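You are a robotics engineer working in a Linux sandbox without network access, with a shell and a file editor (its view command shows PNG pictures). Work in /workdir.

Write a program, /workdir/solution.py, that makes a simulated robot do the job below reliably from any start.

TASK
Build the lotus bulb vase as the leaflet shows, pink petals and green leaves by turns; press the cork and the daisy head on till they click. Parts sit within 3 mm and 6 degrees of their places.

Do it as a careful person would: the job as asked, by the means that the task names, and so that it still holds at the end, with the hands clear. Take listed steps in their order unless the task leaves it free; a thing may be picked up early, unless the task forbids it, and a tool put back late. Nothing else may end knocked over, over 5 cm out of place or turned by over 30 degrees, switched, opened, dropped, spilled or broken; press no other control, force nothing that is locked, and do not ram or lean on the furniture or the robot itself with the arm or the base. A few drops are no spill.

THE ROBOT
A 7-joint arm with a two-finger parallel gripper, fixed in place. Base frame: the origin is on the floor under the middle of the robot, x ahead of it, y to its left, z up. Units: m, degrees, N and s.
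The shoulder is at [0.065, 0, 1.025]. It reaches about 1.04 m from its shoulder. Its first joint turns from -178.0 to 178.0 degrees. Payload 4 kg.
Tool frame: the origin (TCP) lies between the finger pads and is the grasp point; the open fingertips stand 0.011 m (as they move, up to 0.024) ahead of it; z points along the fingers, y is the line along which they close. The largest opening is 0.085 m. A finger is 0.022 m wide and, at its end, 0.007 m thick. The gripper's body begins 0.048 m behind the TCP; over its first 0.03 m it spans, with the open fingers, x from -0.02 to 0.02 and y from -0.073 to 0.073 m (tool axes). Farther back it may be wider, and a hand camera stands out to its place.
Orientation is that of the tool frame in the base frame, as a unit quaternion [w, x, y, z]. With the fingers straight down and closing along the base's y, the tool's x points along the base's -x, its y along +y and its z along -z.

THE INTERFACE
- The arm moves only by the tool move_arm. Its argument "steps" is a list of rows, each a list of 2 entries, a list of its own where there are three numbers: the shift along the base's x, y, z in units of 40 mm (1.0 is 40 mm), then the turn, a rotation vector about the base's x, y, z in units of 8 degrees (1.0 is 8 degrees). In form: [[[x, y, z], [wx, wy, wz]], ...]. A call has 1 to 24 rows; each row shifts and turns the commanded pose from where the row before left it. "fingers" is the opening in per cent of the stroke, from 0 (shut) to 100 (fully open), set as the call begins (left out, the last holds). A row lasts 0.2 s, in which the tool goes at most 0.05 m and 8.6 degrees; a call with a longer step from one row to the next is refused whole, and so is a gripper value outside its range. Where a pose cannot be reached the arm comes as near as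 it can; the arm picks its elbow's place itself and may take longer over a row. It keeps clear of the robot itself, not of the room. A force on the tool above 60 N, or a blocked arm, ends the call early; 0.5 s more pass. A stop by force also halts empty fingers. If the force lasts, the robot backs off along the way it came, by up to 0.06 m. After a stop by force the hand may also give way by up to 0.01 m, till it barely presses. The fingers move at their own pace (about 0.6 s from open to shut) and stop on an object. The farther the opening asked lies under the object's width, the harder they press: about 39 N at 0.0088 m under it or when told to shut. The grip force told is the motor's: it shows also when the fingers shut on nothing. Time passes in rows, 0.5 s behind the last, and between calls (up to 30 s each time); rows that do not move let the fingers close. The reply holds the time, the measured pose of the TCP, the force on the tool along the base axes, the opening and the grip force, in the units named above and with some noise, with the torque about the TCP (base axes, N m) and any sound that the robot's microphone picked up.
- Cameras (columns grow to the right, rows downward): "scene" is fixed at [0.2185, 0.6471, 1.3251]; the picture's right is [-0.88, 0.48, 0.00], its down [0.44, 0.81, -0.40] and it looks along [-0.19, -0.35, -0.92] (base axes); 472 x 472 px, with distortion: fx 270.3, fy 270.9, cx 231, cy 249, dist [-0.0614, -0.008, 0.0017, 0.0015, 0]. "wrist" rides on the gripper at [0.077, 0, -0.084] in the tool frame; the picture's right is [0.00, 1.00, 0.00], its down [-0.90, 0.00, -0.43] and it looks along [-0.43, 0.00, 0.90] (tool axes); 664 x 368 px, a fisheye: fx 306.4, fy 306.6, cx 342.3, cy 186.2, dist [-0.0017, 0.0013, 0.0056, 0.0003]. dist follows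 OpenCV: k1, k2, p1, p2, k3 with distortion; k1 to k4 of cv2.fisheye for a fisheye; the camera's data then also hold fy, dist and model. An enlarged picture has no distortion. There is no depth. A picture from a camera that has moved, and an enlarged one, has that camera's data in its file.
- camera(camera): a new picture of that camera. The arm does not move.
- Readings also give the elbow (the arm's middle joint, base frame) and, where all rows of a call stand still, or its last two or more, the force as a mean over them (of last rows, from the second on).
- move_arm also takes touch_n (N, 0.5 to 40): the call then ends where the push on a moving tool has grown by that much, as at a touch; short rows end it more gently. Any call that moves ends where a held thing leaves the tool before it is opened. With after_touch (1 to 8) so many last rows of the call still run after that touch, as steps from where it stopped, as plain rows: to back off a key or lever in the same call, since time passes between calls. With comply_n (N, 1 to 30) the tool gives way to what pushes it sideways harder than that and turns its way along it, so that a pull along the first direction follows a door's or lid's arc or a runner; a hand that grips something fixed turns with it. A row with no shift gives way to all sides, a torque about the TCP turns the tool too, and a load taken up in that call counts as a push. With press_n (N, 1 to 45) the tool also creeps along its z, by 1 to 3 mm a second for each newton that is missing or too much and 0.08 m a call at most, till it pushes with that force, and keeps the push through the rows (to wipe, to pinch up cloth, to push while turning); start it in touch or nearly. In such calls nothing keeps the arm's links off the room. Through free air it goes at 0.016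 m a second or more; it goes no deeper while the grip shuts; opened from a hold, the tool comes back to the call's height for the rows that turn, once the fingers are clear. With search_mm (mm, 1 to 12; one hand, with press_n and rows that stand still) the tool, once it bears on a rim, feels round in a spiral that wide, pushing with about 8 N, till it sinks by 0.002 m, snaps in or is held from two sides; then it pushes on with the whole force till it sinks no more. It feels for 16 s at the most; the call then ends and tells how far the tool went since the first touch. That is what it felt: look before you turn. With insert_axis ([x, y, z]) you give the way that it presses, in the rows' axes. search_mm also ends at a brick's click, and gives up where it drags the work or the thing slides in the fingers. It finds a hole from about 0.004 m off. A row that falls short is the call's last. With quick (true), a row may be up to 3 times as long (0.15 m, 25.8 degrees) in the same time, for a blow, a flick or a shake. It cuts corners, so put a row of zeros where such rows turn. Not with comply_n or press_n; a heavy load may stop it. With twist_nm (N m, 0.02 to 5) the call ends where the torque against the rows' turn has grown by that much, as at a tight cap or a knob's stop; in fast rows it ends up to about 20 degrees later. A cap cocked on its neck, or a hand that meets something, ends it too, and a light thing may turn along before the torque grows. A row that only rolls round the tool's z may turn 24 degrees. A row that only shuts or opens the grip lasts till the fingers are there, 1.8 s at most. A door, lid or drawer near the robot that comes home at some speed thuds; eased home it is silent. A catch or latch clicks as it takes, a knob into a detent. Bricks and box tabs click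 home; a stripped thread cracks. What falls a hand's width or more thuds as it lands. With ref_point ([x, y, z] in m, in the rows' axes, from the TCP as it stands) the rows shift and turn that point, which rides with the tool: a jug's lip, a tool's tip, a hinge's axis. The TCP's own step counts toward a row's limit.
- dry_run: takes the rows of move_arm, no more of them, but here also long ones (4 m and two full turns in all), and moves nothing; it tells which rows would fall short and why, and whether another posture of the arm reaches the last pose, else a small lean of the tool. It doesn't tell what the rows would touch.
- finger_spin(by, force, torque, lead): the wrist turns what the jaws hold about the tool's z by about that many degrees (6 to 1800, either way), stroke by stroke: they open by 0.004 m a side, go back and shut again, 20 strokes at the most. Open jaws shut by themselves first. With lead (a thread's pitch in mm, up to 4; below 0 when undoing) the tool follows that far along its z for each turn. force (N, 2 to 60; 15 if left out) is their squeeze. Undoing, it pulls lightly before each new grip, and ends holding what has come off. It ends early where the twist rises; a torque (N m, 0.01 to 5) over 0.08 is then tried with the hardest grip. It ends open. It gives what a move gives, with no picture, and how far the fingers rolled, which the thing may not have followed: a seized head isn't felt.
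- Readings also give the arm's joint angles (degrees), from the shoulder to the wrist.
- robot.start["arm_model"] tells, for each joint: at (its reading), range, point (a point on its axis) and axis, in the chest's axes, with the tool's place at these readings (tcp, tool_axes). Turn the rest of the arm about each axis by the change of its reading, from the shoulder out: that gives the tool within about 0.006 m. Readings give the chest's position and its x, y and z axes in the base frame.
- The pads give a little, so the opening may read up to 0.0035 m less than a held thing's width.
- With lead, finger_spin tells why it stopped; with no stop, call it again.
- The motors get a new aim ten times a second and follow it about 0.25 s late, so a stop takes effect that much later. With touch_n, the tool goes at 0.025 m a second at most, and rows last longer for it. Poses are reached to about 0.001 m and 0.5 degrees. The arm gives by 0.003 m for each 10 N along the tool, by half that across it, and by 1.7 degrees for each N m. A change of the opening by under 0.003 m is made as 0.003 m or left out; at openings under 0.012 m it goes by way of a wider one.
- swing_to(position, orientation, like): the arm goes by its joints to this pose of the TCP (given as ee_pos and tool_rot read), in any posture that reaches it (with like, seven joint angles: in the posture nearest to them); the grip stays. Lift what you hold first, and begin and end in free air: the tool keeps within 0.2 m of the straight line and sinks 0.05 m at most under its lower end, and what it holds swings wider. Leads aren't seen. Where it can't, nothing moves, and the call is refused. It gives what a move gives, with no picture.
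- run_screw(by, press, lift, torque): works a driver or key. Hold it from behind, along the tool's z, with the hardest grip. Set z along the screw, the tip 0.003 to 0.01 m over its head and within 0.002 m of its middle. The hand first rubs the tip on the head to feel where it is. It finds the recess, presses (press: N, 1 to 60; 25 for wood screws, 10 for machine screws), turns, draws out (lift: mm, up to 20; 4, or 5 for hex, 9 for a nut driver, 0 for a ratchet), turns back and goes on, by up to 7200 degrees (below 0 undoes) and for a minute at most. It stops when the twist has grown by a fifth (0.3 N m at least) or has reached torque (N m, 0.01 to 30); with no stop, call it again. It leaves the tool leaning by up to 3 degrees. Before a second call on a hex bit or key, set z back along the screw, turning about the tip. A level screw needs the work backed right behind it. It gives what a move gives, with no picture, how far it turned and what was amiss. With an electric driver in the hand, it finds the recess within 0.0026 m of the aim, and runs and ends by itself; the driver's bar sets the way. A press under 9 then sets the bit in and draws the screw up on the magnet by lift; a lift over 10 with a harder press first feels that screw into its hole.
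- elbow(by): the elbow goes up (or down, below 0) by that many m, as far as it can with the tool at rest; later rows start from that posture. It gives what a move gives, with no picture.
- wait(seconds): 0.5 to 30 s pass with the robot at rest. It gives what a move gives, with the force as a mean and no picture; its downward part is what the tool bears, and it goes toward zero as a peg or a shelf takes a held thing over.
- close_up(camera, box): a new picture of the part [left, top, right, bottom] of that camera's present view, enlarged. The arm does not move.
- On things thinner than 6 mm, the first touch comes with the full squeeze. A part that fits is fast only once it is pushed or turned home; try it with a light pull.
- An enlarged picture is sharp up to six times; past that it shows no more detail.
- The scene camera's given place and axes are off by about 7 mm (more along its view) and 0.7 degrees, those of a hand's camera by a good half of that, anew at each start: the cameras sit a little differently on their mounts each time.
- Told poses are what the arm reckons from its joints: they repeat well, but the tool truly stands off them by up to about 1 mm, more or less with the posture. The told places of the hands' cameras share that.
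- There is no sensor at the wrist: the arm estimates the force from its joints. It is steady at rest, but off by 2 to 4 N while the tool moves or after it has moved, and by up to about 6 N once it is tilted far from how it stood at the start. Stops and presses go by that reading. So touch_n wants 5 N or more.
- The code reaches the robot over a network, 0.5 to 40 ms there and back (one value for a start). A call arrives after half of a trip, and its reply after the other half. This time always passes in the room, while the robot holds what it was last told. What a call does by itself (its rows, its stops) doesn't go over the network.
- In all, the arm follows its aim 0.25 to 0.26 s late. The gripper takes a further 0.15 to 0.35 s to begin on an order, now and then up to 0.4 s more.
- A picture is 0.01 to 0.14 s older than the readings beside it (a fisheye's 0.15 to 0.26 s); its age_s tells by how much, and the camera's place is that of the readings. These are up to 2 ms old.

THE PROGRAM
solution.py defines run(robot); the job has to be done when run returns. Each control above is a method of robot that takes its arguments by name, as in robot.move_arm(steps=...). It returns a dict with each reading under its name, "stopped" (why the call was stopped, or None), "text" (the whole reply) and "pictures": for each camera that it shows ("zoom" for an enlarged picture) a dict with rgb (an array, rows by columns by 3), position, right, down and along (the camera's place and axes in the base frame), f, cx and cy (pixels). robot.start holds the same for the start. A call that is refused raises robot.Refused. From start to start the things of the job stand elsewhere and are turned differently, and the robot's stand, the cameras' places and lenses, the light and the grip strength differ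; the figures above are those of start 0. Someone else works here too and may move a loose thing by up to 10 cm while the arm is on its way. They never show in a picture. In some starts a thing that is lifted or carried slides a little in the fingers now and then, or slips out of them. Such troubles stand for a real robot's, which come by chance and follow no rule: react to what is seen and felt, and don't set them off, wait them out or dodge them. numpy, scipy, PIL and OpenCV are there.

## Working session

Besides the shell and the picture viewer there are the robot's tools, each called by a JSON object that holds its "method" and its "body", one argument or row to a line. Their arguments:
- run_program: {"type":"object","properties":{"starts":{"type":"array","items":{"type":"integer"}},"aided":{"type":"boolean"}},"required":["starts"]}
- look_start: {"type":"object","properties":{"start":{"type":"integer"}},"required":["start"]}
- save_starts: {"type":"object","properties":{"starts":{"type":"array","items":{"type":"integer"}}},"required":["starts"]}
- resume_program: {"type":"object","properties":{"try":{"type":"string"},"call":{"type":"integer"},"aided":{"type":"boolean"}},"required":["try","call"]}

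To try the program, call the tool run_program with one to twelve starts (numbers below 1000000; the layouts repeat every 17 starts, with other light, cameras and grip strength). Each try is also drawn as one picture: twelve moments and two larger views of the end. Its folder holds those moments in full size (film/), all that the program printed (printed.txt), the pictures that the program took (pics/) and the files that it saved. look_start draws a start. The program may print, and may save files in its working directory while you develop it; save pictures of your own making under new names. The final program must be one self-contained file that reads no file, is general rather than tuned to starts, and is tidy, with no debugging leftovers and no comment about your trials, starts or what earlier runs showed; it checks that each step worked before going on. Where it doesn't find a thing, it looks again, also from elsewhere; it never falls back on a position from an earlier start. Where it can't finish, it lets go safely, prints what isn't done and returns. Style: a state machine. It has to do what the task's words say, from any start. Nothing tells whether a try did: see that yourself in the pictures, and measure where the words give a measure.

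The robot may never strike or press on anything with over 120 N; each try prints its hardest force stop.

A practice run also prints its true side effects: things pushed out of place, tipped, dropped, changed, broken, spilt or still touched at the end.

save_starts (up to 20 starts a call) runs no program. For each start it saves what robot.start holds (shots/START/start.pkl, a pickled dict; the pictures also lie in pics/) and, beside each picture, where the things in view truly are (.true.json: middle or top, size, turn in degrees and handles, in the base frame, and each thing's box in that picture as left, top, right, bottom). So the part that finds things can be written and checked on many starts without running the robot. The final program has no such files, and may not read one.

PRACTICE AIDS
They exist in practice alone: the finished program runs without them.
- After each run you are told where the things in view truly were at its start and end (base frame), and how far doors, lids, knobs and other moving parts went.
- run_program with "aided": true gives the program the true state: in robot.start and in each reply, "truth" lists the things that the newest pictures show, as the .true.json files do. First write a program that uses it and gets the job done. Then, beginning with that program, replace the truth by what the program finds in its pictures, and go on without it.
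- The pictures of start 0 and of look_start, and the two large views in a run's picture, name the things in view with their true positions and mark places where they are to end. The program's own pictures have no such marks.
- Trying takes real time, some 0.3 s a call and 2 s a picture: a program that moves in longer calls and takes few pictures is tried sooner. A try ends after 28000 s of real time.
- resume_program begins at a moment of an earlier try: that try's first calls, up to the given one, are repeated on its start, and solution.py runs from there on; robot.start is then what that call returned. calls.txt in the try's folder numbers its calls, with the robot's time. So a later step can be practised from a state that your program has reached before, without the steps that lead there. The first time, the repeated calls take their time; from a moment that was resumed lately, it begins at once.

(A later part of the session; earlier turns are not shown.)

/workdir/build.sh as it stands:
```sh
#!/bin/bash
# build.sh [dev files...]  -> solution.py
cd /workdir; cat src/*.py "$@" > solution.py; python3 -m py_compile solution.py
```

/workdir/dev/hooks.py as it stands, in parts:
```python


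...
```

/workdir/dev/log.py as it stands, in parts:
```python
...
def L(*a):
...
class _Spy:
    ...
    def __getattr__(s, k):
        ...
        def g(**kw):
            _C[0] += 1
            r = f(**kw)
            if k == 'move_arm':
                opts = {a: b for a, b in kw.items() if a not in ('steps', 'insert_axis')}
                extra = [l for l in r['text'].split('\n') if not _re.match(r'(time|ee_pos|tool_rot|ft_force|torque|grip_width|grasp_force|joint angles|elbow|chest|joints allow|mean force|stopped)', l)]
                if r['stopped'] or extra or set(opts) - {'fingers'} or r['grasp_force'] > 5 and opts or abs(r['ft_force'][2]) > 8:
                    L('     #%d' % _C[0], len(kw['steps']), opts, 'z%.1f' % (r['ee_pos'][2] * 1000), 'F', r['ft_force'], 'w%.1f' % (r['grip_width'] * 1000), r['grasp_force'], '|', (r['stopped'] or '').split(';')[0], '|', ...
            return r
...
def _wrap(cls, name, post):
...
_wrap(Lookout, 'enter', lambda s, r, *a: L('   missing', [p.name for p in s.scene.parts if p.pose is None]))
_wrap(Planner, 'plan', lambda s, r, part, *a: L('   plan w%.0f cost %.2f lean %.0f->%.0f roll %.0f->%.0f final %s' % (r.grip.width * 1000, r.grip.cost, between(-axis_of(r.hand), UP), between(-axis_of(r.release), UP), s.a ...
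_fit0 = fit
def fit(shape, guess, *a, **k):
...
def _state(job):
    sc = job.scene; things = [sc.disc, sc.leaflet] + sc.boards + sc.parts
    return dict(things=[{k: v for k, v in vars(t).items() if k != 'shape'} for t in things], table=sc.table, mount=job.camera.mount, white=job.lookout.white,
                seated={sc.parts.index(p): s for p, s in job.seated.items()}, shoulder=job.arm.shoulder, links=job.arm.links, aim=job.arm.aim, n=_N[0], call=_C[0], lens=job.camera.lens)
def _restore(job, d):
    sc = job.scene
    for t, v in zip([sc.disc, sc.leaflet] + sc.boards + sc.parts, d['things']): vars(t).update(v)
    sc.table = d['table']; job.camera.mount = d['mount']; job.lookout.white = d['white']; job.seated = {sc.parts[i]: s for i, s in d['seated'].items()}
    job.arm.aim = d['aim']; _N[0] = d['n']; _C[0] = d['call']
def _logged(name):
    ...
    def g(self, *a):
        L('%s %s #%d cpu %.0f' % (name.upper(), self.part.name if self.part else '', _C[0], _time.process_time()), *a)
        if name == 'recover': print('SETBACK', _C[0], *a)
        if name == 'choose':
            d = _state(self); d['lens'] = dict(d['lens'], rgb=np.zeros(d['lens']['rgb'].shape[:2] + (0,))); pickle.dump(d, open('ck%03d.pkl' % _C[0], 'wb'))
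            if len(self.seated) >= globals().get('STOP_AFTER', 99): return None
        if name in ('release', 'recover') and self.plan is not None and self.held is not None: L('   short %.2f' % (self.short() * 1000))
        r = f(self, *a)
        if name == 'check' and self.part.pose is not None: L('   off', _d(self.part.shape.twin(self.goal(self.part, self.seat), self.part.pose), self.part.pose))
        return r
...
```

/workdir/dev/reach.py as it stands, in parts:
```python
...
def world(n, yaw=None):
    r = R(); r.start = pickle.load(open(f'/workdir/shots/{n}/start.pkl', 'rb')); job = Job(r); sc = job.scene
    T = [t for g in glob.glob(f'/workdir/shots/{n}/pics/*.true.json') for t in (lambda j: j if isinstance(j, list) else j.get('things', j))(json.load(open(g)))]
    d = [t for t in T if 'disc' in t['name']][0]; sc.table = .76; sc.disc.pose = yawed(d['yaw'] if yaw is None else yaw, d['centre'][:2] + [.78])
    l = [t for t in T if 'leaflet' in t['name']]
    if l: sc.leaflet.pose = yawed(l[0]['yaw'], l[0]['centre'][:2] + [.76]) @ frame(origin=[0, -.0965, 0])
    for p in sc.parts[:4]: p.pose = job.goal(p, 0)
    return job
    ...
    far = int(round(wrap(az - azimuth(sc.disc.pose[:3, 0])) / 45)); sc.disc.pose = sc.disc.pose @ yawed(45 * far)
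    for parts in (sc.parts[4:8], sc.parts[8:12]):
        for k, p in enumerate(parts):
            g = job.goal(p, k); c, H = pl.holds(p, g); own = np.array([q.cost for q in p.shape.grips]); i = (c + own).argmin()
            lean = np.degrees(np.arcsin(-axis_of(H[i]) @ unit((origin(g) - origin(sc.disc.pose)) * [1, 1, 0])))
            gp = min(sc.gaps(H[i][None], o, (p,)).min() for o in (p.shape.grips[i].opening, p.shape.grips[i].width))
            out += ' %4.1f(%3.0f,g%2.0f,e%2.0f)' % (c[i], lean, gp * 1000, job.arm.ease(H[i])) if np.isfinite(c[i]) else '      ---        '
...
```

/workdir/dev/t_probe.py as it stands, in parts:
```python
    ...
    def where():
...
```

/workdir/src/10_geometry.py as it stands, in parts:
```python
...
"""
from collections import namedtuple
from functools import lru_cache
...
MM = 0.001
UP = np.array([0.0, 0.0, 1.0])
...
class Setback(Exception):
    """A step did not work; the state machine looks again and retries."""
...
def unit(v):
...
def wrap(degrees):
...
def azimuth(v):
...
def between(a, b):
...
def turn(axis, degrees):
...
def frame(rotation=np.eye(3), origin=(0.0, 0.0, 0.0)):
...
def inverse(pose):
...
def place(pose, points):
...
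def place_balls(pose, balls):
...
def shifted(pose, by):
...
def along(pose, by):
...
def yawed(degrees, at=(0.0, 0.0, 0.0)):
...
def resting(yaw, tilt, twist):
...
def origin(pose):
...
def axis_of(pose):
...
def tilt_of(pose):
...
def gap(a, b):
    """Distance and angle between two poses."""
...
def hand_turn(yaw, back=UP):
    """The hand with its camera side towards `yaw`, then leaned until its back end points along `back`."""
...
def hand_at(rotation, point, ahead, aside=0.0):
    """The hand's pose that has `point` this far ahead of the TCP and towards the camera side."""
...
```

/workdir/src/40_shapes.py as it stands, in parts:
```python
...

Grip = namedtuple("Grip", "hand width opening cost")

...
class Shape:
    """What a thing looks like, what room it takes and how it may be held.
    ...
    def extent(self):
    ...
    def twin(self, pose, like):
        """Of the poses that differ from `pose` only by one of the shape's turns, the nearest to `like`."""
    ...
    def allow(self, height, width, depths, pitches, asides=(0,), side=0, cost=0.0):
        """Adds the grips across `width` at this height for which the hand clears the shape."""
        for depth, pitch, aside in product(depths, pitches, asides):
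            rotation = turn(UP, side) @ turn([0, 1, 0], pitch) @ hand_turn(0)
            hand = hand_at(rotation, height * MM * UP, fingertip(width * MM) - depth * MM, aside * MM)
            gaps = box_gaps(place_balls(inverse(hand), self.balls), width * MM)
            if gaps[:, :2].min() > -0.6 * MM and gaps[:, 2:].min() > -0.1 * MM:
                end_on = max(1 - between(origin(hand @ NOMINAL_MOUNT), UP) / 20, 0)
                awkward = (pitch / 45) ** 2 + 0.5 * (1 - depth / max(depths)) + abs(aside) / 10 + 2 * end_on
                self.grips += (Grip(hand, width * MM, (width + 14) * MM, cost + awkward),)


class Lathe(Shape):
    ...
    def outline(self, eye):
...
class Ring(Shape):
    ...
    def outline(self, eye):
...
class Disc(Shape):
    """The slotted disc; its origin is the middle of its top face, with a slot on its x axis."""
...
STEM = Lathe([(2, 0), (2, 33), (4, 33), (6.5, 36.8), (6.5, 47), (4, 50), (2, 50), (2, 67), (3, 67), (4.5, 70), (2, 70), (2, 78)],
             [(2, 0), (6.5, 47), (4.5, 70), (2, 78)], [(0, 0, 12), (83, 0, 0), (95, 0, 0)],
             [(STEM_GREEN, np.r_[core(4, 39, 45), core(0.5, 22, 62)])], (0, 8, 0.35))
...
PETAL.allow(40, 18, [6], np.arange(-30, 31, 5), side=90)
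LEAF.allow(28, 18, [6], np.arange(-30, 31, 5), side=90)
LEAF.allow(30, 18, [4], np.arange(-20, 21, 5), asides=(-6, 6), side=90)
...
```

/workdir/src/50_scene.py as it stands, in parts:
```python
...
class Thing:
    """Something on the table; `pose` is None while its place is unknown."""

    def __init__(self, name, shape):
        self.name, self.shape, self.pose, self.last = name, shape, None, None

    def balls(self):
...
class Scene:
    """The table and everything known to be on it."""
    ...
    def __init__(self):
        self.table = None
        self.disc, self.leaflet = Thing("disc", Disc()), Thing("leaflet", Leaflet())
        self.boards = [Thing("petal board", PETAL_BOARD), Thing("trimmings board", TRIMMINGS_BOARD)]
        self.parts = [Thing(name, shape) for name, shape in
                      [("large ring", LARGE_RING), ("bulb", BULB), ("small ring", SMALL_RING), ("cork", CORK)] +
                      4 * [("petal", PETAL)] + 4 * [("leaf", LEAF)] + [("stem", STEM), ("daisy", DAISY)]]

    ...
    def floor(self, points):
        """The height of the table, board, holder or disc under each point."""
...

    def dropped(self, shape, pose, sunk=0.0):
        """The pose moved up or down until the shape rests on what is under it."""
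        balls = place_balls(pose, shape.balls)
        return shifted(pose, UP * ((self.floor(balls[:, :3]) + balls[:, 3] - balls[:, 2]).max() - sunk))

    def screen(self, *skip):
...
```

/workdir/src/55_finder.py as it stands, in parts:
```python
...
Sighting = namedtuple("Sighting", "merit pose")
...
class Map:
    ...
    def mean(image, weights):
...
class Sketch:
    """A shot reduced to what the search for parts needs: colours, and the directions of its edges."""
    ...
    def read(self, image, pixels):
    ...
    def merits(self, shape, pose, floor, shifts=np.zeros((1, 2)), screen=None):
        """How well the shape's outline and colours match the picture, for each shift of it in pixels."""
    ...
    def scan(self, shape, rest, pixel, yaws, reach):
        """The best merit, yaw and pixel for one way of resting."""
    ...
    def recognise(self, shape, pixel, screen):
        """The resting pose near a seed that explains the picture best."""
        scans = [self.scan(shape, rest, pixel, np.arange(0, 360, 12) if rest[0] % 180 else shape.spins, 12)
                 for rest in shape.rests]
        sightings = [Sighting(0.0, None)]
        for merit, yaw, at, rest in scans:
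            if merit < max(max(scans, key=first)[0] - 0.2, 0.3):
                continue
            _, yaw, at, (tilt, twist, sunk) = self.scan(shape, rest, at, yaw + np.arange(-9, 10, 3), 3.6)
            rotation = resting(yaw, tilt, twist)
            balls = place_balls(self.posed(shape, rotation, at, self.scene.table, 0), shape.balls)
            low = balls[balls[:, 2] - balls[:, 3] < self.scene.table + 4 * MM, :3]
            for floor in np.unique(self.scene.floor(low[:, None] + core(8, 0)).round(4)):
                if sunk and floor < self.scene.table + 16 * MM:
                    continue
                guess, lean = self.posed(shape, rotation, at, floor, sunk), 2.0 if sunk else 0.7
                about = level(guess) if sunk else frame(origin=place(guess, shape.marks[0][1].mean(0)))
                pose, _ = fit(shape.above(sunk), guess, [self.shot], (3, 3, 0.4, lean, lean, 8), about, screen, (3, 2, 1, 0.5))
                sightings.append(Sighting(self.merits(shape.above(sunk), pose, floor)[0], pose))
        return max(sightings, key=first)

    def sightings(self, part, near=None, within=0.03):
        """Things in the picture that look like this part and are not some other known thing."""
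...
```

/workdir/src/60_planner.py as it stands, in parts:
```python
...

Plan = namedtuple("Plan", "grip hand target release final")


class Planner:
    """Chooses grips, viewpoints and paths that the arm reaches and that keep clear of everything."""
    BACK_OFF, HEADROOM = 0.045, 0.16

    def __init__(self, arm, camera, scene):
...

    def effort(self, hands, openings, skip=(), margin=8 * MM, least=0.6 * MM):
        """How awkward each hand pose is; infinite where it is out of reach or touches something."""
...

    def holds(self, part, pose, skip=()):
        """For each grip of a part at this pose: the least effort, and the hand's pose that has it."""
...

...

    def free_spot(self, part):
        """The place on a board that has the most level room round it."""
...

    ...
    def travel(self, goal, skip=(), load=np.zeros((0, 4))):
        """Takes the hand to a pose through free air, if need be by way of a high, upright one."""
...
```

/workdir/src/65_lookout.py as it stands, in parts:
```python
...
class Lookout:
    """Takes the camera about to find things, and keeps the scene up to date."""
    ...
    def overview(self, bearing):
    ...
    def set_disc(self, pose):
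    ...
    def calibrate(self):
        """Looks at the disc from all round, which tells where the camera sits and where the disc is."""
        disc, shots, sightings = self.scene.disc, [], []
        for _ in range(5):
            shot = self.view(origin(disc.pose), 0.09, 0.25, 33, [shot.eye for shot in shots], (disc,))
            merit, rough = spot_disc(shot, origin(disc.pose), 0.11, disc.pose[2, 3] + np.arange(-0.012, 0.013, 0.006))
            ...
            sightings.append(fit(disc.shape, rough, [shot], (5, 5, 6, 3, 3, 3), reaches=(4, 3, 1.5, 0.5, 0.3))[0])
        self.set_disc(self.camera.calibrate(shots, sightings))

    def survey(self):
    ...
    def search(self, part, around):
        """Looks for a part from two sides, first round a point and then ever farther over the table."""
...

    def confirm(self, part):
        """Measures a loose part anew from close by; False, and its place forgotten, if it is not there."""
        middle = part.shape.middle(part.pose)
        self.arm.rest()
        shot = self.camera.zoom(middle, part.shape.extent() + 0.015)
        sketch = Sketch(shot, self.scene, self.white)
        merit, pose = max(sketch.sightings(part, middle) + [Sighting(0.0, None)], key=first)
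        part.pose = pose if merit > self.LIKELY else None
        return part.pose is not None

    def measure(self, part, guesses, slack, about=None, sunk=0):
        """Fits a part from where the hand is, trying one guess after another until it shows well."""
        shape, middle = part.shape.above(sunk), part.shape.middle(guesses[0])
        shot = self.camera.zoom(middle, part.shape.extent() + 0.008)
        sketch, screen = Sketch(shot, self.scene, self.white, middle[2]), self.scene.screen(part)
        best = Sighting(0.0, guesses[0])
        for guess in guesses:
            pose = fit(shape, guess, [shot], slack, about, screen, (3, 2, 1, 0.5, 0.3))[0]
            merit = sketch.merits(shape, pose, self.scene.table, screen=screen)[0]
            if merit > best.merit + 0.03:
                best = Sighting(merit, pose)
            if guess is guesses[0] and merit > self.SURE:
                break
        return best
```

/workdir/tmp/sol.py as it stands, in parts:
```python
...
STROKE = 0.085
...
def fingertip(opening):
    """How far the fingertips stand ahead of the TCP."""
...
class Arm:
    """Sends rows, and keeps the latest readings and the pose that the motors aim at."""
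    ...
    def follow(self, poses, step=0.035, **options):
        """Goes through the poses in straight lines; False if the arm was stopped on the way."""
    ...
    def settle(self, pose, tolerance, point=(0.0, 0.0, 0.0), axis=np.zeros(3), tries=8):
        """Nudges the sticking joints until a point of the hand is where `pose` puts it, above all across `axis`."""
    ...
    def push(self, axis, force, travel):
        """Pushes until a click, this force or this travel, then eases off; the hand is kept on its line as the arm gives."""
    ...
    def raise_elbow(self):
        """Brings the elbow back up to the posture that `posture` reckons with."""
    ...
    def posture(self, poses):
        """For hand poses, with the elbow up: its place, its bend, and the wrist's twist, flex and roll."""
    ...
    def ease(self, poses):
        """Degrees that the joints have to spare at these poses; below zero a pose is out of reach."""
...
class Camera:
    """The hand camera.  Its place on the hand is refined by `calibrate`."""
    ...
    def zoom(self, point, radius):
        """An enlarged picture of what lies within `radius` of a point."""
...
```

```bash
cd /workdir && python3 - <<'EOF'
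p='/workdir/src/40_shapes.py'; s=open(p).read()
s=s.replace('"hand width opening cost"','"hand width cost"').replace("Grip(hand, width * MM, (width + 14) * MM, cost + awkward)","Grip(hand, width * MM, cost + awkward)")
open(p,'w').write(s)

p='/workdir/src/60_planner.py'; s=open(p).read()
s=s.replace('''Plan = namedtuple("Plan", "grip hand target release final")
''','''class Berth(namedtuple("Berth", "base local entry spare seat")):
    """A place for a part: on which thing and where on it, how far the part slides in, how far short it may be
    let go, and which of its seats in the vase this is (None for a stopover on the way there)."""

    @property
    def pose(self):
        return self.base.pose @ self.local


Plan = namedtuple("Plan", "grip opening hand berth release")
''')
s=s.replace("    BACK_OFF, HEADROOM = 0.045, 0.16\n","    BACK_OFF, HEADROOM, LET_GO = 0.045, 0.16, 6 * MM\n")
a=s.index("    def holds("); b=s.index("    def free_spot")
s=s[:a]+'''    def holds(self, part, grips, pose, room):
        """For each grip of a part at this pose, opened by `room`: the least effort, and the hand's pose that has it."""
        turned = np.array([pose @ yawed(angle) for angle in part.shape.turns if angle % 15 == 0])
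        costs, poses = [], []
        for grip in grips:
            hands = turned @ grip.hand
            cost = self.effort(hands, (grip.width + room, grip.width), (part,))
            cost += np.where(self.arm.ease(hands @ frame(origin=-self.BACK_OFF * UP)) > 0, 0, np.inf)
            cost += np.abs(self.arm.posture(hands)[4] - self.arm.joints[6]) / 1000
            costs.append(cost.min())
            poses.append(hands[cost.argmin()])
        return np.array(costs), poses

    def plan(self, part, seats, stopovers, hold=None):
        """How to take a part to one of its seats, or to one of the `stopovers()` from which it can be taken there.

        `hold` is the grip in which it already is, if any.
        """
        grips = part.shape.grips + (hold,) * (hold is not None)
        own = np.array([np.inf if grip is hold else grip.cost for grip in grips])
        take, hands, room = np.where(np.isinf(own), 0, np.inf), [None] * len(grips), 0.0
        for room in (14 * MM, 7 * MM) * (hold is None):
            take, hands = self.holds(part, grips, part.pose, room)
            take += own
            if np.isfinite(take.min()):
                break
        berths = list(seats)
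        places = [self.holds(part, grips, along(berth.pose, berth.spare), self.LET_GO) for berth in berths]
        costs = np.array([cost for cost, _ in places]).reshape(-1, len(grips))
        if not seats or (take + costs).min() > (own + costs).min() + 4.5:
            berths += stopovers()
            places += [self.holds(part, grips, along(berth.pose, berth.spare), self.LET_GO) for berth in berths[len(seats):]]
            costs = np.array([cost for cost, _ in places])
        onward = np.array([np.inf if seats and berth.seat is None else 0.0 for berth in berths])
        for _ in range(2):
            finish = (costs + onward[:, None]).min(0)
            onward = np.minimum(onward, 1 + (costs + own + finish).min(1))
        total = take + costs + onward[:, None]
        if not np.isfinite(total.min()):
            raise Setback(f"there is no way to move the {part.name}")
        to, by = np.unravel_index(total.argmin(), total.shape)
        return Plan(grips[by], min(grips[by].width + room, STROKE), hands[by], berths[to], places[to][1][by])

    def resting_places(self, part):
        spot, middle = self.free_spot(part), frame(origin=-part.shape.balls[:, :3].mean(0))
        return [Berth(self.scene.ground, self.scene.dropped(part.shape, frame(resting(yaw, tilt, twist), spot) @ middle), 0, 0, None)
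                for tilt, twist, sunk in part.shape.rests if not sunk for yaw in range(0, 360, 30 if tilt % 180 else 360)]

'''+s[b:]
open(p,'w').write(s)

p='/workdir/src/50_scene.py'; s=open(p).read()
s=s.replace('''    def __init__(self, name, shape):
        self.name, self.shape, self.pose, self.last = name, shape, None, None
''','''    def __init__(self, name, shape, pose=None):
        self.name, self.shape, self.pose, self.last = name, shape, pose, None
''').replace('''        self.table = None
''','''        self.table, self.ground = None, Thing("table", Shape(), frame())
''').replace('''    def dropped(self, shape, pose, sunk=0.0):
        """The pose moved up or down until the shape rests on what is under it."""
        balls = place_balls(pose, shape.balls)
        return shifted(pose, UP * ((self.floor(balls[:, :3]) + balls[:, 3] - balls[:, 2]).max() - sunk))
''','''    def sunk(self, shape, pose):
        """How far the shape reaches into what is under it."""
        balls = place_balls(pose, shape.balls)
        return (self.floor(balls[:, :3]) + balls[:, 3] - balls[:, 2]).max()

    def dropped(self, shape, pose):
        """The pose moved up or down until the shape rests on what is under it."""
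        return shifted(pose, UP * self.sunk(shape, pose))

    def showing(self, shape, pose):
        """The shape without the part of it that stands in a slot."""
        sunk = round(self.sunk(shape, pose) / MM)
        return shape.above(sunk if sunk > 3 and tilt_of(pose) < 35 else 0)
''')
open(p,'w').write(s)

p='/workdir/src/55_finder.py'; s=open(p).read()
s=s.replace('''        scans = [self.scan(shape, rest, pixel, np.arange(0, 360, 12) if rest[0] % 180 else shape.spins, 12)
                 for rest in shape.rests]
''','''        square = azimuth(self.scene.boards[0].pose[:3, 0]) + np.array([0, 180])
        scans = [self.scan(shape, rest, pixel, square if rest[2] else np.arange(0, 360, 12) if rest[0] % 180 else shape.spins, 12)
                 for rest in shape.rests]
''').replace("yaw + np.arange(-9, 10, 3), 3.6)","[yaw] if rest[2] else yaw + np.arange(-9, 10, 3), 3.6)")
open(p,'w').write(s)

p='/workdir/src/65_lookout.py'; s=open(p).read()
s=s.replace('''        self.set_disc(self.camera.calibrate(shots, sightings))
''','''        pose = self.camera.calibrate(shots, sightings)
        away = wrap(azimuth(origin(pose) - self.arm.shoulder) - azimuth(pose[:3, 0]))
        self.set_disc(pose @ yawed(45 * round(away / 45)))
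''')
s=s.replace('''        """Looks at the disc from all round, which tells where the camera sits and where the disc is."""''','''        """Looks at the disc from all round, which tells where the camera sits and where the disc is.

        The farthest slot becomes the first, a petal's, since the hand has more room to lean with a petal.
        """''')
a=s.index("    def confirm(")
s=s[:a]+'''    def confirm(self, part):
        """Measures a loose part anew from close by; False, and its place forgotten, if it is not there."""
        middle = part.shape.middle(part.pose)
        self.arm.rest()
        shot = self.camera.zoom(middle, part.shape.extent() + 0.015)
        best = self.match(part, shot, [part.pose], (2, 2, 0.4, 1, 1, 3), frame(origin=middle))
        if best.merit < self.SURE + 0.2:
            best = max([Sighting(best.merit + 0.05, best.pose)] + Sketch(shot, self.scene, self.white).sightings(part, middle), key=first)
        part.pose = best.pose if best.merit > self.LIKELY else None
        return part.pose is not None

    def measure(self, part, guesses, slack, about=None):
        """Fits a part from where the hand is."""
        shot = self.camera.zoom(part.shape.middle(guesses[0]), part.shape.extent() + 0.008)
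        return self.match(part, shot, guesses, slack, about)

    def match(self, part, shot, guesses, slack, about=None):
        """Fits a part to a picture, trying one guess after another until it shows well."""
        sketch = Sketch(shot, self.scene, self.white, part.shape.middle(guesses[0])[2])
        screen, best, score = self.scene.screen(part), Sighting(0.0, guesses[0]), 0.0
        for guess in guesses:
            shape = self.scene.showing(part.shape, guess)
            pose, support = fit(shape, guess, [shot], slack, about, screen, (3, 2, 1, 0.5, 0.3))
            merit = sketch.merits(shape, pose, self.scene.table, screen=screen)[0]
            if merit + 0.5 * support > score + 0.04:
                best, score = Sighting(merit, pose), merit + 0.5 * support
            if merit > self.SURE and support > 0.8:
                break
        return best
'''
open(p,'w').write(s)
EOF
cat > src/70_job.py <<'EOF'


# --------------------------------------------------------------------------------------- job

# What a part is fitted to, its seats in that thing's frame, how far it slides in, how far short of the seat
# it may be let go, whether it clicks, and how far aside it is held so that the camera sees past it.
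Fitting = namedtuple("Fitting", "base seats entry spare clicks aside")

FITTINGS = {
    "large ring": Fitting("disc", [frame(origin=4 * MM * UP)], 8 * MM, 0.5 * MM, False, 0.0),
    "bulb": Fitting("disc", [frame(origin=-2 * MM * UP)], 10 * MM, 0.0, False, 0.0),
    "small ring": Fitting("bulb", [frame(origin=79.5 * MM * UP)], 34 * MM, 0.7 * MM, False, 0.0),
    "cork": Fitting("bulb", [frame(origin=100 * MM * UP)], 10 * MM, MM, True, 0.015),
    "petal": Fitting("disc", [Disc.seat(slot) for slot in (0, 2, 4, 6)], Disc.SLOT_DEPTH, 0.0, False, 0.0),
    "leaf": Fitting("disc", [Disc.seat(slot) for slot in (1, 3, 5, 7)], Disc.SLOT_DEPTH, 0.0, False, 0.0),
    "stem": Fitting("cork", [frame(origin=7 * MM * UP)], 15 * MM, 0.0, False, 0.0),
    "daisy": Fitting("stem", [frame(origin=70 * MM * UP)], 8 * MM, MM, True, 0.03),
}


class Job:
    """The state machine.  Each state is a method that returns the next state, or None at the end."""
    HOVER, SQUEEZE, PATIENCE = 14 * MM, 9 * MM, 8
    PROBES = 0.8 * MM * np.array([(0, 0), (0, 1), (0, -1), (1, 0), (-1, 0), (0, 2), (0, -2)])

    def __init__(self, robot):
        self.arm, self.scene = Arm(robot), Scene()
        self.camera = Camera(self.arm)
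        self.planner = Planner(self.arm, self.camera, self.scene)
        self.lookout = Lookout(self.planner)
        self.seated, self.setbacks = {}, Counter()
        self.part = self.plan = self.held = None

    # ---- what is where

    @property
    def fitting(self):
        return FITTINGS[self.part.name]

    def named(self, name):
        return next(thing for thing in [self.scene.disc] + self.scene.parts if thing.name == name)

    def free_seats(self, name):
        fitting = FITTINGS[name]
        taken = [berth.seat for part, berth in self.seated.items() if part.name == name]
        return [Berth(self.named(fitting.base), local, fitting.entry, fitting.spare, seat)
                for seat, local in enumerate(fitting.seats) if seat not in taken]

    def stopovers(self):
        return self.planner.resting_places(self.part)

    def move_along(self, thing, pose):
        """Gives a thing a new pose, and with it everything that is fitted to it."""
        for part, berth in self.seated.items():
            if berth.base is thing:
                self.move_along(part, pose @ inverse(thing.pose) @ part.pose)
        thing.pose = pose

    def sight(self, base):
        """Measures a thing of the vase, and before it those that it stands on, from where the hand is."""
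        scene = self.scene
        if base is scene.ground:
            return
        if base is scene.disc:
            slots = [2 * berth.seat + odd for odd, name in enumerate(("petal", "leaf")) for berth in self.free_seats(name)]
            if not slots:
                return
            shot = self.camera.zoom(origin(base.pose), 0.07)
            if len(shot.outline(Disc(slots), base.pose, scene.screen(base))[0]) < 15:
                return
            pose, support = fit(Disc(slots), base.pose, [shot], (2, 2, 0.3, 0.1, 0.1, 1), screen=scene.screen(base),
                                reaches=(3, 2, 1, 0.5, 0.3))
            if support < 0.5:
                raise Setback("the disc is not where it was")
        else:
            self.sight(self.seated[base].base)
            slack = (0.3, 0.3, 0.5, 2, 2, 0.1) if base.shape is STEM else (0.5, 0.5, 0.5, 0.3, 0.3, 0.1)
            merit, pose = self.lookout.measure(base, [base.pose], slack)
            if merit < 0.4:
                raise Setback(f"the {base.name} is not where it was")
        self.move_along(base, pose)

    def target(self):
        return self.part.shape.twin(self.plan.berth.pose, self.plan.release @ self.held)

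    def hand_for(self, short, aside=(0, 0)):
        """The hand's pose that holds the part this far short of its berth."""
        way = axis_of(self.target()) if self.plan.berth.entry else UP
        return shifted(self.target() @ frame(origin=[*aside, 0]), short * way) @ inverse(self.held)

    def short(self):
        """How far the held part is short of its berth."""
        return (origin(self.arm.pose @ self.held) - origin(self.target())) @ axis_of(self.target())

    def holding(self):
        return self.held is not None and self.arm.opening > self.plan.grip.width - self.SQUEEZE + 2.5 * MM

    def hold_on(self):
        if not self.holding():
            raise Setback(f"the {self.part.name} slipped out")

    # ---- states

    def survey(self):
        self.scene.table = self.arm.pose[2, 3] - 0.2
        self.arm.raise_elbow()
        self.lookout.survey()
        return self.choose

    def choose(self):
        waiting = [part for part in self.scene.parts if part not in self.seated]
        if not waiting:
            return self.leave
        alike = [part for part in waiting if part.name == waiting[0].name]
        self.part = min(alike, key=lambda part: (part.pose is None, self.setbacks[part]))
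        return self.approach if self.part.pose is not None else self.locate

    def locate(self):
        self.lookout.search(self.part, origin(self.scene.disc.pose) if self.part.last is None else self.part.last)
        return self.approach

    def approach(self):
        part, planner = self.part, self.planner
        for _ in range(4):
            plan = planner.plan(part, self.free_seats(part.name), self.stopovers)
            self.arm.grip(plan.opening)
            planner.travel(along(plan.hand, -planner.BACK_OFF))
            part.last = part.shape.middle(part.pose)
            if not self.lookout.confirm(part):
                raise Setback(f"the {part.name} is not where it was")
            hand = part.shape.twin(part.pose, plan.hand @ inverse(plan.grip.hand)) @ plan.grip.hand
            distance, angle = gap(hand, plan.hand)
            if distance < 8 * MM and angle < 10 and np.isfinite(planner.effort(hand[None], (plan.opening,), (part,), least=-MM)[0]):
                self.plan = plan._replace(hand=hand)
                return self.grasp
        raise Setback(f"the {part.name} looks different each time")

    def grasp(self):
        arm, part, hand = self.arm, self.part, self.plan.hand
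        arm.follow([along(hand, -0.035), along(hand, -0.022)], step=0.01)
        arm.follow([along(hand, -3 * MM)], step=4 * MM, touch_n=7)
        if not arm.stopped:
            arm.settle(along(hand, -3 * MM), 0.4 * MM, axis=axis_of(hand))
            arm.follow([hand], step=1.5 * MM, touch_n=7)
        if gap(arm.pose, hand)[0] > 2 * MM:
            raise Setback(f"the fingers met something on the way to the {part.name}")
        arm.grip(self.plan.grip.width - self.SQUEEZE)
        if abs(arm.opening - self.plan.grip.width + MM) > 4 * MM:
            raise Setback(f"the fingers missed the {part.name}")
        held = inverse(arm.pose) @ part.pose
        self.held = shifted(held, [0, -place(held, origin(self.plan.grip.hand) * UP)[1], 0])
        way = axis_of(part.pose) if tilt_of(part.pose) < 30 else UP
        if not arm.follow([shifted(arm.aim, 0.022 * way)], step=4 * MM):
            raise Setback(f"the {part.name} did not come along")
        return self.carry

    def carry(self):
        arm, part, berth = self.arm, self.part, self.plan.berth
        self.hold_on()
        hover = self.hand_for(berth.entry + self.HOVER)
        aside = shifted(hover, -self.fitting.aside * unit(hover[:3, 0] * [1, 1, 0]))
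        self.planner.travel(aside, (part,), place_balls(self.held, part.shape.balls))
        arm.rest()
        self.hold_on()
        part.pose = arm.pose @ self.held
        slides = [frame(turn([0, 1, 0], angle), [x * MM, 0, z * MM]) for angle in (0, -8, 8) for x, z in
                  ((0, 0), (0, 4), (0, -4), (4, 0), (-4, 0), (0, 8))]
        merit, pose = self.lookout.measure(part, [arm.pose @ slide @ self.held for slide in slides], (3, 0.4, 3, 1, 6, 4), arm.pose)
        if merit < 0.4:
            raise Setback(f"the {part.name} does not show in the fingers")
        part.pose, self.held = pose, inverse(arm.pose) @ pose
        self.sight(berth.base)
        return self.insert if berth.entry else self.set_down

    def set_down(self):
        self.arm.follow([self.hand_for(6 * MM)], step=5 * MM)
        self.arm.follow([self.hand_for(-MM)], step=1.5 * MM, touch_n=5)
        return self.release

    def insert(self):
        """Lowers the part into its berth; where it meets the rim, tries again a little to one side."""
        arm, berth = self.arm, self.plan.berth
        arm.clicked = False
        arm.follow([self.hand_for(berth.entry + 8 * MM)], step=5 * MM)
        for aside in self.PROBES:
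            above = self.hand_for(berth.entry + 2 * MM, aside)
            arm.follow([above], step=2 * MM)
            arm.settle(above, 0.25 * MM, origin(self.held), axis_of(self.target()))
            for force in (5, 6, 8):
                arm.follow([self.hand_for(berth.spare - 2.5 * MM, aside)], step=MM, touch_n=force)
                self.hold_on()
                if self.short() < berth.spare + MM:
                    return self.release
                if self.short() > berth.entry - 3.5 * MM:
                    break
            if self.short() < berth.spare + 2.5 * MM:
                return self.release
            arm.follow([shifted(arm.aim, (berth.entry + 2 * MM - self.short()) * axis_of(self.target()))], step=2 * MM)
        raise Setback(f"the {self.part.name} does not go in")

    def release(self):
        arm, part = self.arm, self.part
        part.pose, self.held = arm.pose @ self.held, None
        arm.grip(self.plan.grip.width + self.planner.LET_GO)
        arm.follow([along(arm.aim, -0.01)], step=4 * MM)
        arm.follow([along(arm.aim, 0.01 - self.planner.BACK_OFF)], step=0.012)
        return self.check if self.plan.berth.seat is not None else self.approach

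    def check(self):
        part, berth = self.part, self.plan.berth
        self.arm.grip(self.plan.grip.width + 0.02)
        self.sight(berth.base)
        goal = part.shape.twin(berth.pose, part.pose)
        leans = (-4, 4, 0) if isinstance(part.shape, Stick) else (0,)
        guesses = [goal @ frame(turn([1, 0, 0], lean), back * MM * UP) for back in (0, 3, 6, 10) for lean in leans]
        merit, pose = self.lookout.measure(part, guesses, (0.7, 0.7, 1.5, 2, 2, 3))
        part.pose = pose
        self.seated[part] = berth
        return self.press if self.fitting.clicks and not self.arm.clicked else self.choose

    def press(self):
        arm, part = self.arm, self.part
        axis = axis_of(part.pose)
        top = origin(part.pose) + axis * part.shape.profile[-1, 1]
        hands = np.array([hand_at(hand_turn(yaw), top, fingertip(0) + 3 * MM) for yaw in range(0, 360, 15)])
        costs = self.planner.effort(hands, (0,)) + np.abs(arm.posture(hands)[4] - arm.joints[6]) / 1000
        hand = hands[costs.argmin()]
        arm.grip(0)
        self.planner.travel(along(hand, -0.012))
        arm.follow([hand], step=4 * MM)
        arm.settle(hand, 0.3 * MM, fingertip(0) * UP, UP)
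        arm.push(-UP, 53, 14 * MM)
        arm.follow([along(hand, -self.planner.BACK_OFF)], step=0.01)
        if not arm.clicked:
            raise Setback(f"the {part.name} did not click")
        return self.check

    def leave(self):
        self.lookout.overview(azimuth(origin(self.scene.disc.pose) - self.arm.shoulder))

    def recover(self, setback):
        self.setbacks[self.part] += 1
        if self.setbacks[self.part] > 3 or self.part is None:
            return None
        arm, part = self.arm, self.part
        if self.holding():
            arm.follow([shifted(arm.aim, 0.02 * axis_of(arm.pose @ self.held))], step=4 * MM)
            return self.carry
        if part not in self.seated:
            part.last, part.pose = origin(arm.pose) if self.held is not None else part.last, None
        self.held = None
        arm.grip(max(arm.opening, 0.03))
        arm.follow([along(arm.aim, -0.03)], step=0.01)
        return self.choose


def run(robot):
    job = Job(robot)
    state = job.survey
    while state is not None:
        try:
            state = state()
        except (Setback, robot.Refused) as setback:
            state = job.recover(setback)
EOF
sed -i 's/^from collections import namedtuple/from collections import Counter, namedtuple/' src/10_geometry.py
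python3 - <<'EOF'
p='/workdir/dev/log.py'; s=open(p).read()
s=s.replace("s.arm.posture(r.hand)[4], s.arm.posture(r.release)[4], r.final)","s.arm.posture(r.release if r.hand is None else r.hand)[4], s.arm.posture(r.release)[4], (r.berth.base.name, r.berth.seat))").replace("between(-axis_of(r.hand), UP)","-1 if r.hand is None else between(-axis_of(r.hand), UP)").replace("_wrap(Planner, 'plan', lambda s, r, part, *a:","_wrap(Planner, 'plan', lambda s, r, part, *a, **k:")
s=s.replace("seated={sc.parts.index(p): s for p, s in job.seated.items()}","seated={sc.parts.index(p): s.seat for p, s in job.seated.items()}")
s=s.replace("job.seated = {sc.parts[i]: s for i, s in d['seated'].items()}","job.seated = {}\n    for i, s in d['seated'].items(): job.seated[sc.parts[i]] = next(b for b in job.free_seats(sc.parts[i].name) if b.seat == s)")
s=s.replace("self.goal(self.part, self.seat)","self.plan.berth.pose")
s=s.replace("""        r = f(self, *a)
        if name == 'check'""","""        _J[0] = self
        r = f(self, *a)
        if name == 'check'""")
s=s.replace("""opts, 'z%.1f'""","""opts, 'short %.1f' % (_J[0].short() * 1000) if _J[0] and _J[0].held is not None and 0 else '', 'z%.1f'""")
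s+='''
_follow0 = Arm.follow
def _follow(self, poses, **k):
    r = _follow0(self, poses, **k); j = _J[0]
    if 'touch_n' in k and j and j.held is not None and j.plan.berth.entry:
        L('       at', np.round(origin(inverse(j.target()) @ self.pose @ j.held) * 1000, 1))
    return r
Arm.follow = _follow
'''
open(p,'w').write(s)
p='/workdir/dev/reach.py'; s=open(p).read()
s=s.replace("for p in sc.parts[:4]: p.pose = job.goal(p, 0)","for p in sc.parts[:4]: job.seated[p] = job.free_seats(p.name)[0]; p.pose = job.seated[p].pose")
s=s.replace("    for parts in (sc.parts[4:8], sc.parts[8:12]):\n","    for parts in (sc.parts[4:8], sc.parts[8:12]):\n        job.goal = lambda p, k: job.free_seats(p.name)[k].pose\n").replace("pl.holds(p, g)","pl.holds(p, p.shape.grips, g, pl.LET_GO)").replace("p.shape.grips[i].opening","p.shape.grips[i].width + pl.LET_GO")
open(p,'w').write(s)
EOF
cd dev && python3 reach.py | cut -c1-12,90-
```

```text
 0 r0.58  -30.5( 15,g 4,e23)  0.7( 35,g 2,e23)  0.8( 35,g 2,e19)  0.5( 15,g 4,e26) |
 1 r0.52  -40.4( 25,g 4,e18)  0.7( 35,g 2,e23)  0.1( 35,g 6,e17)  0.3( 25,g 4,e22) |
 2 r0.57   10.4( 20,g 5,e16)  0.7( 35,g 2,e20)  0.3( 25,g 4,e18)  0.4( 20,g 5,e15) |
 3 r0.58  160.4( 20,g 5,e24)  0.9( 35,g 2,e11)  0.3( 25,g 4,e31)  0.6( 15,g 4,e13) |
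 4 r0.59 -100.7( 10,g 4,e19)  0.7( 35,g 2,e29)  0.2( 40,g 8,e19)  0.5( 15,g 4,e25) |
 5 r0.56   40.6( 20,g 5,e21)  0.7( 35,g 2,e18)  0.1( 35,g 6,e24)  0.3( 20,g 5,e16) |
 6 r0.50   50.3( 25,g 4,e22)  0.2( 35,g 6,e13)  0.7( 35,g 2,e20)  0.4( 25,g 4,e21) |
 7 r0.64   40.9(  5,g 3,e14)  0.7( 35,g 2,e19)  0.1( 35,g 6,e27)  0.9(  5,g 3,e15) |
 8 r0.54  -10.4( 20,g 5,e23)  0.7( 35,g 2,e21)  0.8( 35,g 2,e20)  0.4( 20,g 5,e23) |
 9 r0.46   20.8( 35,g 2,e19)  0.5( 25,g 4,e11)  0.4( 25,g 4,e14)  0.3( 25,g 4,e16) |
10 r0.51   10.4( 25,g 4,e22)  0.8( 35,g 2,e18)  0.1( 35,g 6,e20)  0.3( 25,g 4,e19) |
11 r0.55   50.4( 20,g 5,e24)  0.7( 35,g 2,e17)  0.1( 35,g 6,e24)  0.3( 20,g 5,e19) |
12 r0.50  110.8( 35,g 2,e16)  1.0( 35,g 2,e10)  0.3( 25,g 4,e22)  0.4( 25,g 4,e13) |
13 r0.58 -100.6( 15,g 4,e16)  0.7( 35,g 2,e29)  0.2( 40,g 8,e19)  0.4( 20,g 5,e16) |
14 r0.49   50.8( 35,g 2,e15)  0.9( 35,g 2,e11)  0.8( 35,g 2,e18)  0.3( 25,g 4,e16) |
15 r0.63  140.7( 10,g 4,e17)  0.2( 40,g 8,e15)  0.3( 25,g 4,e34)  0.9(  5,g 3,e16) |
16 r0.56  -70.6( 15,g 4,e26)  0.7( 35,g 2,e26)  0.1( 35,g 6,e16)  0.3( 20,g 5,e23) |
```

```bash
cd /workdir && sed -i 's/^LEAF.allow(28, 18, \[6\]/LEAF.allow(30, 18, [6]/' src/40_shapes.py && ./build.sh dev/hooks.py dev/log.py
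```

```text
(no output)
```

{"method": "run_program", "body": {
  "starts": [11,4,9]
}}

```text
start 11: the program ran to its end; ended at 1157 s after 944 calls; force stops 0; side effects: none; picture: runs/027_start11/film.png
truly, at the start (base frame, m): slotted lotus disc middle [0.491, 0.338, 0.774], turned -47.0 degrees; pink craft stick petal middle [0.219, 0.482, 0.812], turned 44.0 degrees; green craft stick leaf middle [0.288, 0.412, 0.801], turned 44.0 degrees; pink craft stick petal middle [0.311, 0.502, 0.812], turned 44.0 degrees; green craft stick leaf middle [0.253, 0.448, 0.801], turned 44.0 degrees; pink craft stick petal middle [0.324, 0.374, 0.812], turned 44.0 degrees; green craft stick leaf middle [0.275, 0.539, 0.801], turned 44.0 degrees; pink craft stick petal middle [0.381, 0.43, 0.812], turned 44.0 degrees; green craft stick leaf middle [0.345, 0.467, 0.801], turned 44.0 degrees; large pearl ring middle [0.523, 0.121, 0.779], turned -45.0 degrees; dabbed bulb middle [0.602, 0.191, 0.825], turned -45.0 degrees; small pearl ring middle [0.572, 0.071, 0.778], turned -45.0 degrees; cork middle [0.673, 0.051, 0.779], turned -107.0 degrees; daisy head middle [0.701, 0.203, 0.771], turned -134.0 degrees; petal board middle [0.299, 0.457, 0.769], turned -46.0 degrees; lotus leaflet middle [0.617, 0.547, 0.893], turned -53.0 degrees
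truly, at the end (base frame, m): slotted lotus disc middle [0.491, 0.338, 0.774], turned -47.0 degrees; pink craft stick petal middle [0.445, 0.295, 0.807], turned 133.0 degrees; green craft stick leaf middle [0.489, 0.28, 0.797], turned -2.0 degrees; pink craft stick petal middle [0.534, 0.292, 0.807], turned 43.0 degrees; green craft stick leaf middle [0.492, 0.396, 0.797], turned -2.0 degrees; green craft stick leaf middle [0.549, 0.337, 0.797], turned 88.0 degrees; pink craft stick petal middle [0.537, 0.381, 0.807], turned -47.0 degrees; green craft stick leaf middle [0.432, 0.34, 0.797], turned 88.0 degrees; large pearl ring middle [0.49, 0.337, 0.784], turned -70.0 degrees; dabbed bulb middle [0.491, 0.338, 0.833], turned -32.0 degrees; small pearl ring middle [0.491, 0.338, 0.857], turned -88.0 degrees; flower stem middle [0.491, 0.337, 0.921], turned -36.0 degrees; cork middle [0.491, 0.338, 0.889], turned -146.0 degrees; daisy head middle [0.701, 0.203, 0.771], turned -134.0 degrees; wood chip middle [0.768, 0.333, 0.761], turned -45.0 degrees; wood chip middle [0.81, 0.353, 0.761], turned -45.0 degrees
truly, parts that move: tweezers arm turns from 0 (shut) to 4 (open) degrees: -0 at the start, -0 to -0 on the way, -0 at the end; turntable plate turns from 0 (shut) to 360 (open) degrees: -0 at the start, -0 to -0 on the way, -0 at the end
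SETBACK 412 the leaf does not go in
SETBACK 509 the leaf does not go in
SETBACK 595 the leaf does not go in
SETBACK 664 the leaf does not go in
SETBACK 733 the leaf does not go in
SETBACK 838 there is no way to move the daisy
SETBACK 861 there is no way to move the daisy
SETBACK 902 there is no way to move the daisy
SETBACK 944 there is no way to move the daisy
calls 944 shots 132 cpu 122

start 4: the program ran to its end; ended at 877 s after 704 calls; force stops 0; side effects: lotus bloom is still touched; picture: runs/027_start4/film.png
truly, at the start (base frame, m): slotted lotus disc middle [0.42, 0.47, 0.774], turned -47.0 degrees; pink craft stick petal middle [0.155, 0.682, 0.812], turned 34.0 degrees; green craft stick leaf middle [0.21, 0.601, 0.801], turned 34.0 degrees; pink craft stick petal middle [0.25, 0.686, 0.812], turned 34.0 degrees; green craft stick leaf middle [0.182, 0.642, 0.801], turned 34.0 degrees; pink craft stick petal middle [0.239, 0.558, 0.812], turned 34.0 degrees; green craft stick leaf middle [0.22, 0.729, 0.801], turned 34.0 degrees; pink craft stick petal middle [0.306, 0.603, 0.812], turned 34.0 degrees; green craft stick leaf middle [0.277, 0.646, 0.801], turned 34.0 degrees; large pearl ring middle [0.479, 0.307, 0.779], turned -48.0 degrees; dabbed bulb middle [0.56, 0.374, 0.825], turned -48.0 degrees; small pearl ring middle [0.526, 0.255, 0.778], turned -48.0 degrees; flower stem middle [0.618, 0.332, 0.807], turned -48.0 degrees; cork middle [0.553, 0.141, 0.779], turned -14.0 degrees; daisy head middle [0.718, 0.334, 0.771], turned -32.0 degrees
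truly, at the end (base frame, m): slotted lotus disc middle [0.42, 0.47, 0.774], turned -47.0 degrees; pink craft stick petal middle [0.377, 0.517, 0.807], turned 43.0 degrees; green craft stick leaf middle [0.418, 0.412, 0.797], turned -2.0 degrees; pink craft stick petal middle [0.463, 0.425, 0.807], turned 43.0 degrees; green craft stick leaf middle [0.362, 0.472, 0.797], turned 88.0 degrees; pink craft stick petal middle [0.466, 0.513, 0.807], turned -47.0 degrees; green craft stick leaf middle [0.422, 0.529, 0.797], turned -2.0 degrees; pink craft stick petal middle [0.374, 0.428, 0.807], turned -47.0 degrees; green craft stick leaf middle [0.478, 0.468, 0.797], turned -92.0 degrees; dabbed bulb middle [0.42, 0.471, 0.833], turned -24.0 degrees; small pearl ring middle [0.42, 0.471, 0.857], turned 46.0 degrees; flower stem middle [0.42, 0.471, 0.921], turned -28.0 degrees; cork middle [0.42, 0.471, 0.889], turned 22.0 degrees; daisy head middle [0.388, 0.455, 0.985], turned -47.0 degrees; trimmings board middle [0.556, 0.289, 0.77], turned -48.0 degrees; petal board middle [0.23, 0.644, 0.769], turned -56.0 degrees
SETBACK 379 the petal does not go in
SETBACK 685 the daisy does not go in
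SETBACK 692 the stem is not where it was
SETBACK 699 the stem is not where it was
SETBACK 704 the bulb is not where it was
calls 704 shots 106 cpu 60

start 9: the program ran to its end; ended at 847 s after 659 calls; force stops 0; side effects: lotus bloom is still touched; picture: runs/027_start9/film.png
truly, at the start (base frame, m): slotted lotus disc middle [0.369, 0.34, 0.774], turned -40.0 degrees; pink craft stick petal middle [0.068, 0.515, 0.812], turned 52.0 degrees; green craft stick leaf middle [0.146, 0.455, 0.801], turned 52.0 degrees; pink craft stick petal middle [0.157, 0.547, 0.812], turned 52.0 degrees; green craft stick leaf middle [0.106, 0.486, 0.801], turned 52.0 degrees; pink craft stick petal middle [0.186, 0.423, 0.812], turned 52.0 degrees; green craft stick leaf middle [0.116, 0.58, 0.801], turned 52.0 degrees; pink craft stick petal middle [0.236, 0.486, 0.812], turned 52.0 degrees; green craft stick leaf middle [0.195, 0.518, 0.801], turned 52.0 degrees; large pearl ring middle [0.417, 0.161, 0.779], turned -45.0 degrees; dabbed bulb middle [0.495, 0.232, 0.825], turned -45.0 degrees; small pearl ring middle [0.467, 0.112, 0.778], turned -45.0 degrees; flower stem middle [0.555, 0.193, 0.807], turned -45.0 degrees; cork middle [0.508, 0.01, 0.779], turned -39.0 degrees; daisy head middle [0.545, 0.09, 0.779], turned -45.0 degrees; trimmings board middle [0.495, 0.147, 0.77], turned -45.0 degrees
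truly, at the end (base frame, m): slotted lotus disc middle [0.369, 0.34, 0.774], turned -40.0 degrees; pink craft stick petal middle [0.329, 0.291, 0.807], turned 140.0 degrees; green craft stick leaf middle [0.427, 0.346, 0.797], turned -85.0 degrees; pink craft stick petal middle [0.409, 0.388, 0.807], turned -40.0 degrees; green craft stick leaf middle [0.363, 0.398, 0.797], turned 5.0 degrees; pink craft stick petal middle [0.418, 0.299, 0.807], turned -130.0 degrees; green craft stick leaf middle [0.311, 0.334, 0.797], turned -85.0 degrees; pink craft stick petal middle [0.321, 0.38, 0.807], turned 50.0 degrees; green craft stick leaf middle [0.375, 0.282, 0.797], turned -175.0 degrees; large pearl ring middle [0.37, 0.339, 0.784], turned 28.0 degrees; dabbed bulb middle [0.369, 0.34, 0.833], turned -16.0 degrees; small pearl ring middle [0.369, 0.34, 0.857], turned 33.0 degrees; flower stem middle [0.369, 0.34, 0.921], turned -31.0 degrees; cork middle [0.369, 0.34, 0.889], turned 28.0 degrees; daisy head middle [0.368, 0.31, 0.997], turned -9.0 degrees; trimmings board middle [0.495, 0.147, 0.77], turned -45.0 degrees
SETBACK 334 the petal does not go in
SETBACK 386 the petal does not go in
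SETBACK 643 the stem is not where it was
SETBACK 649 the cork is not where it was
SETBACK 654 the bulb is not where it was
SETBACK 659 the bulb is not where it was
calls 659 shots 105 cpu 60
```

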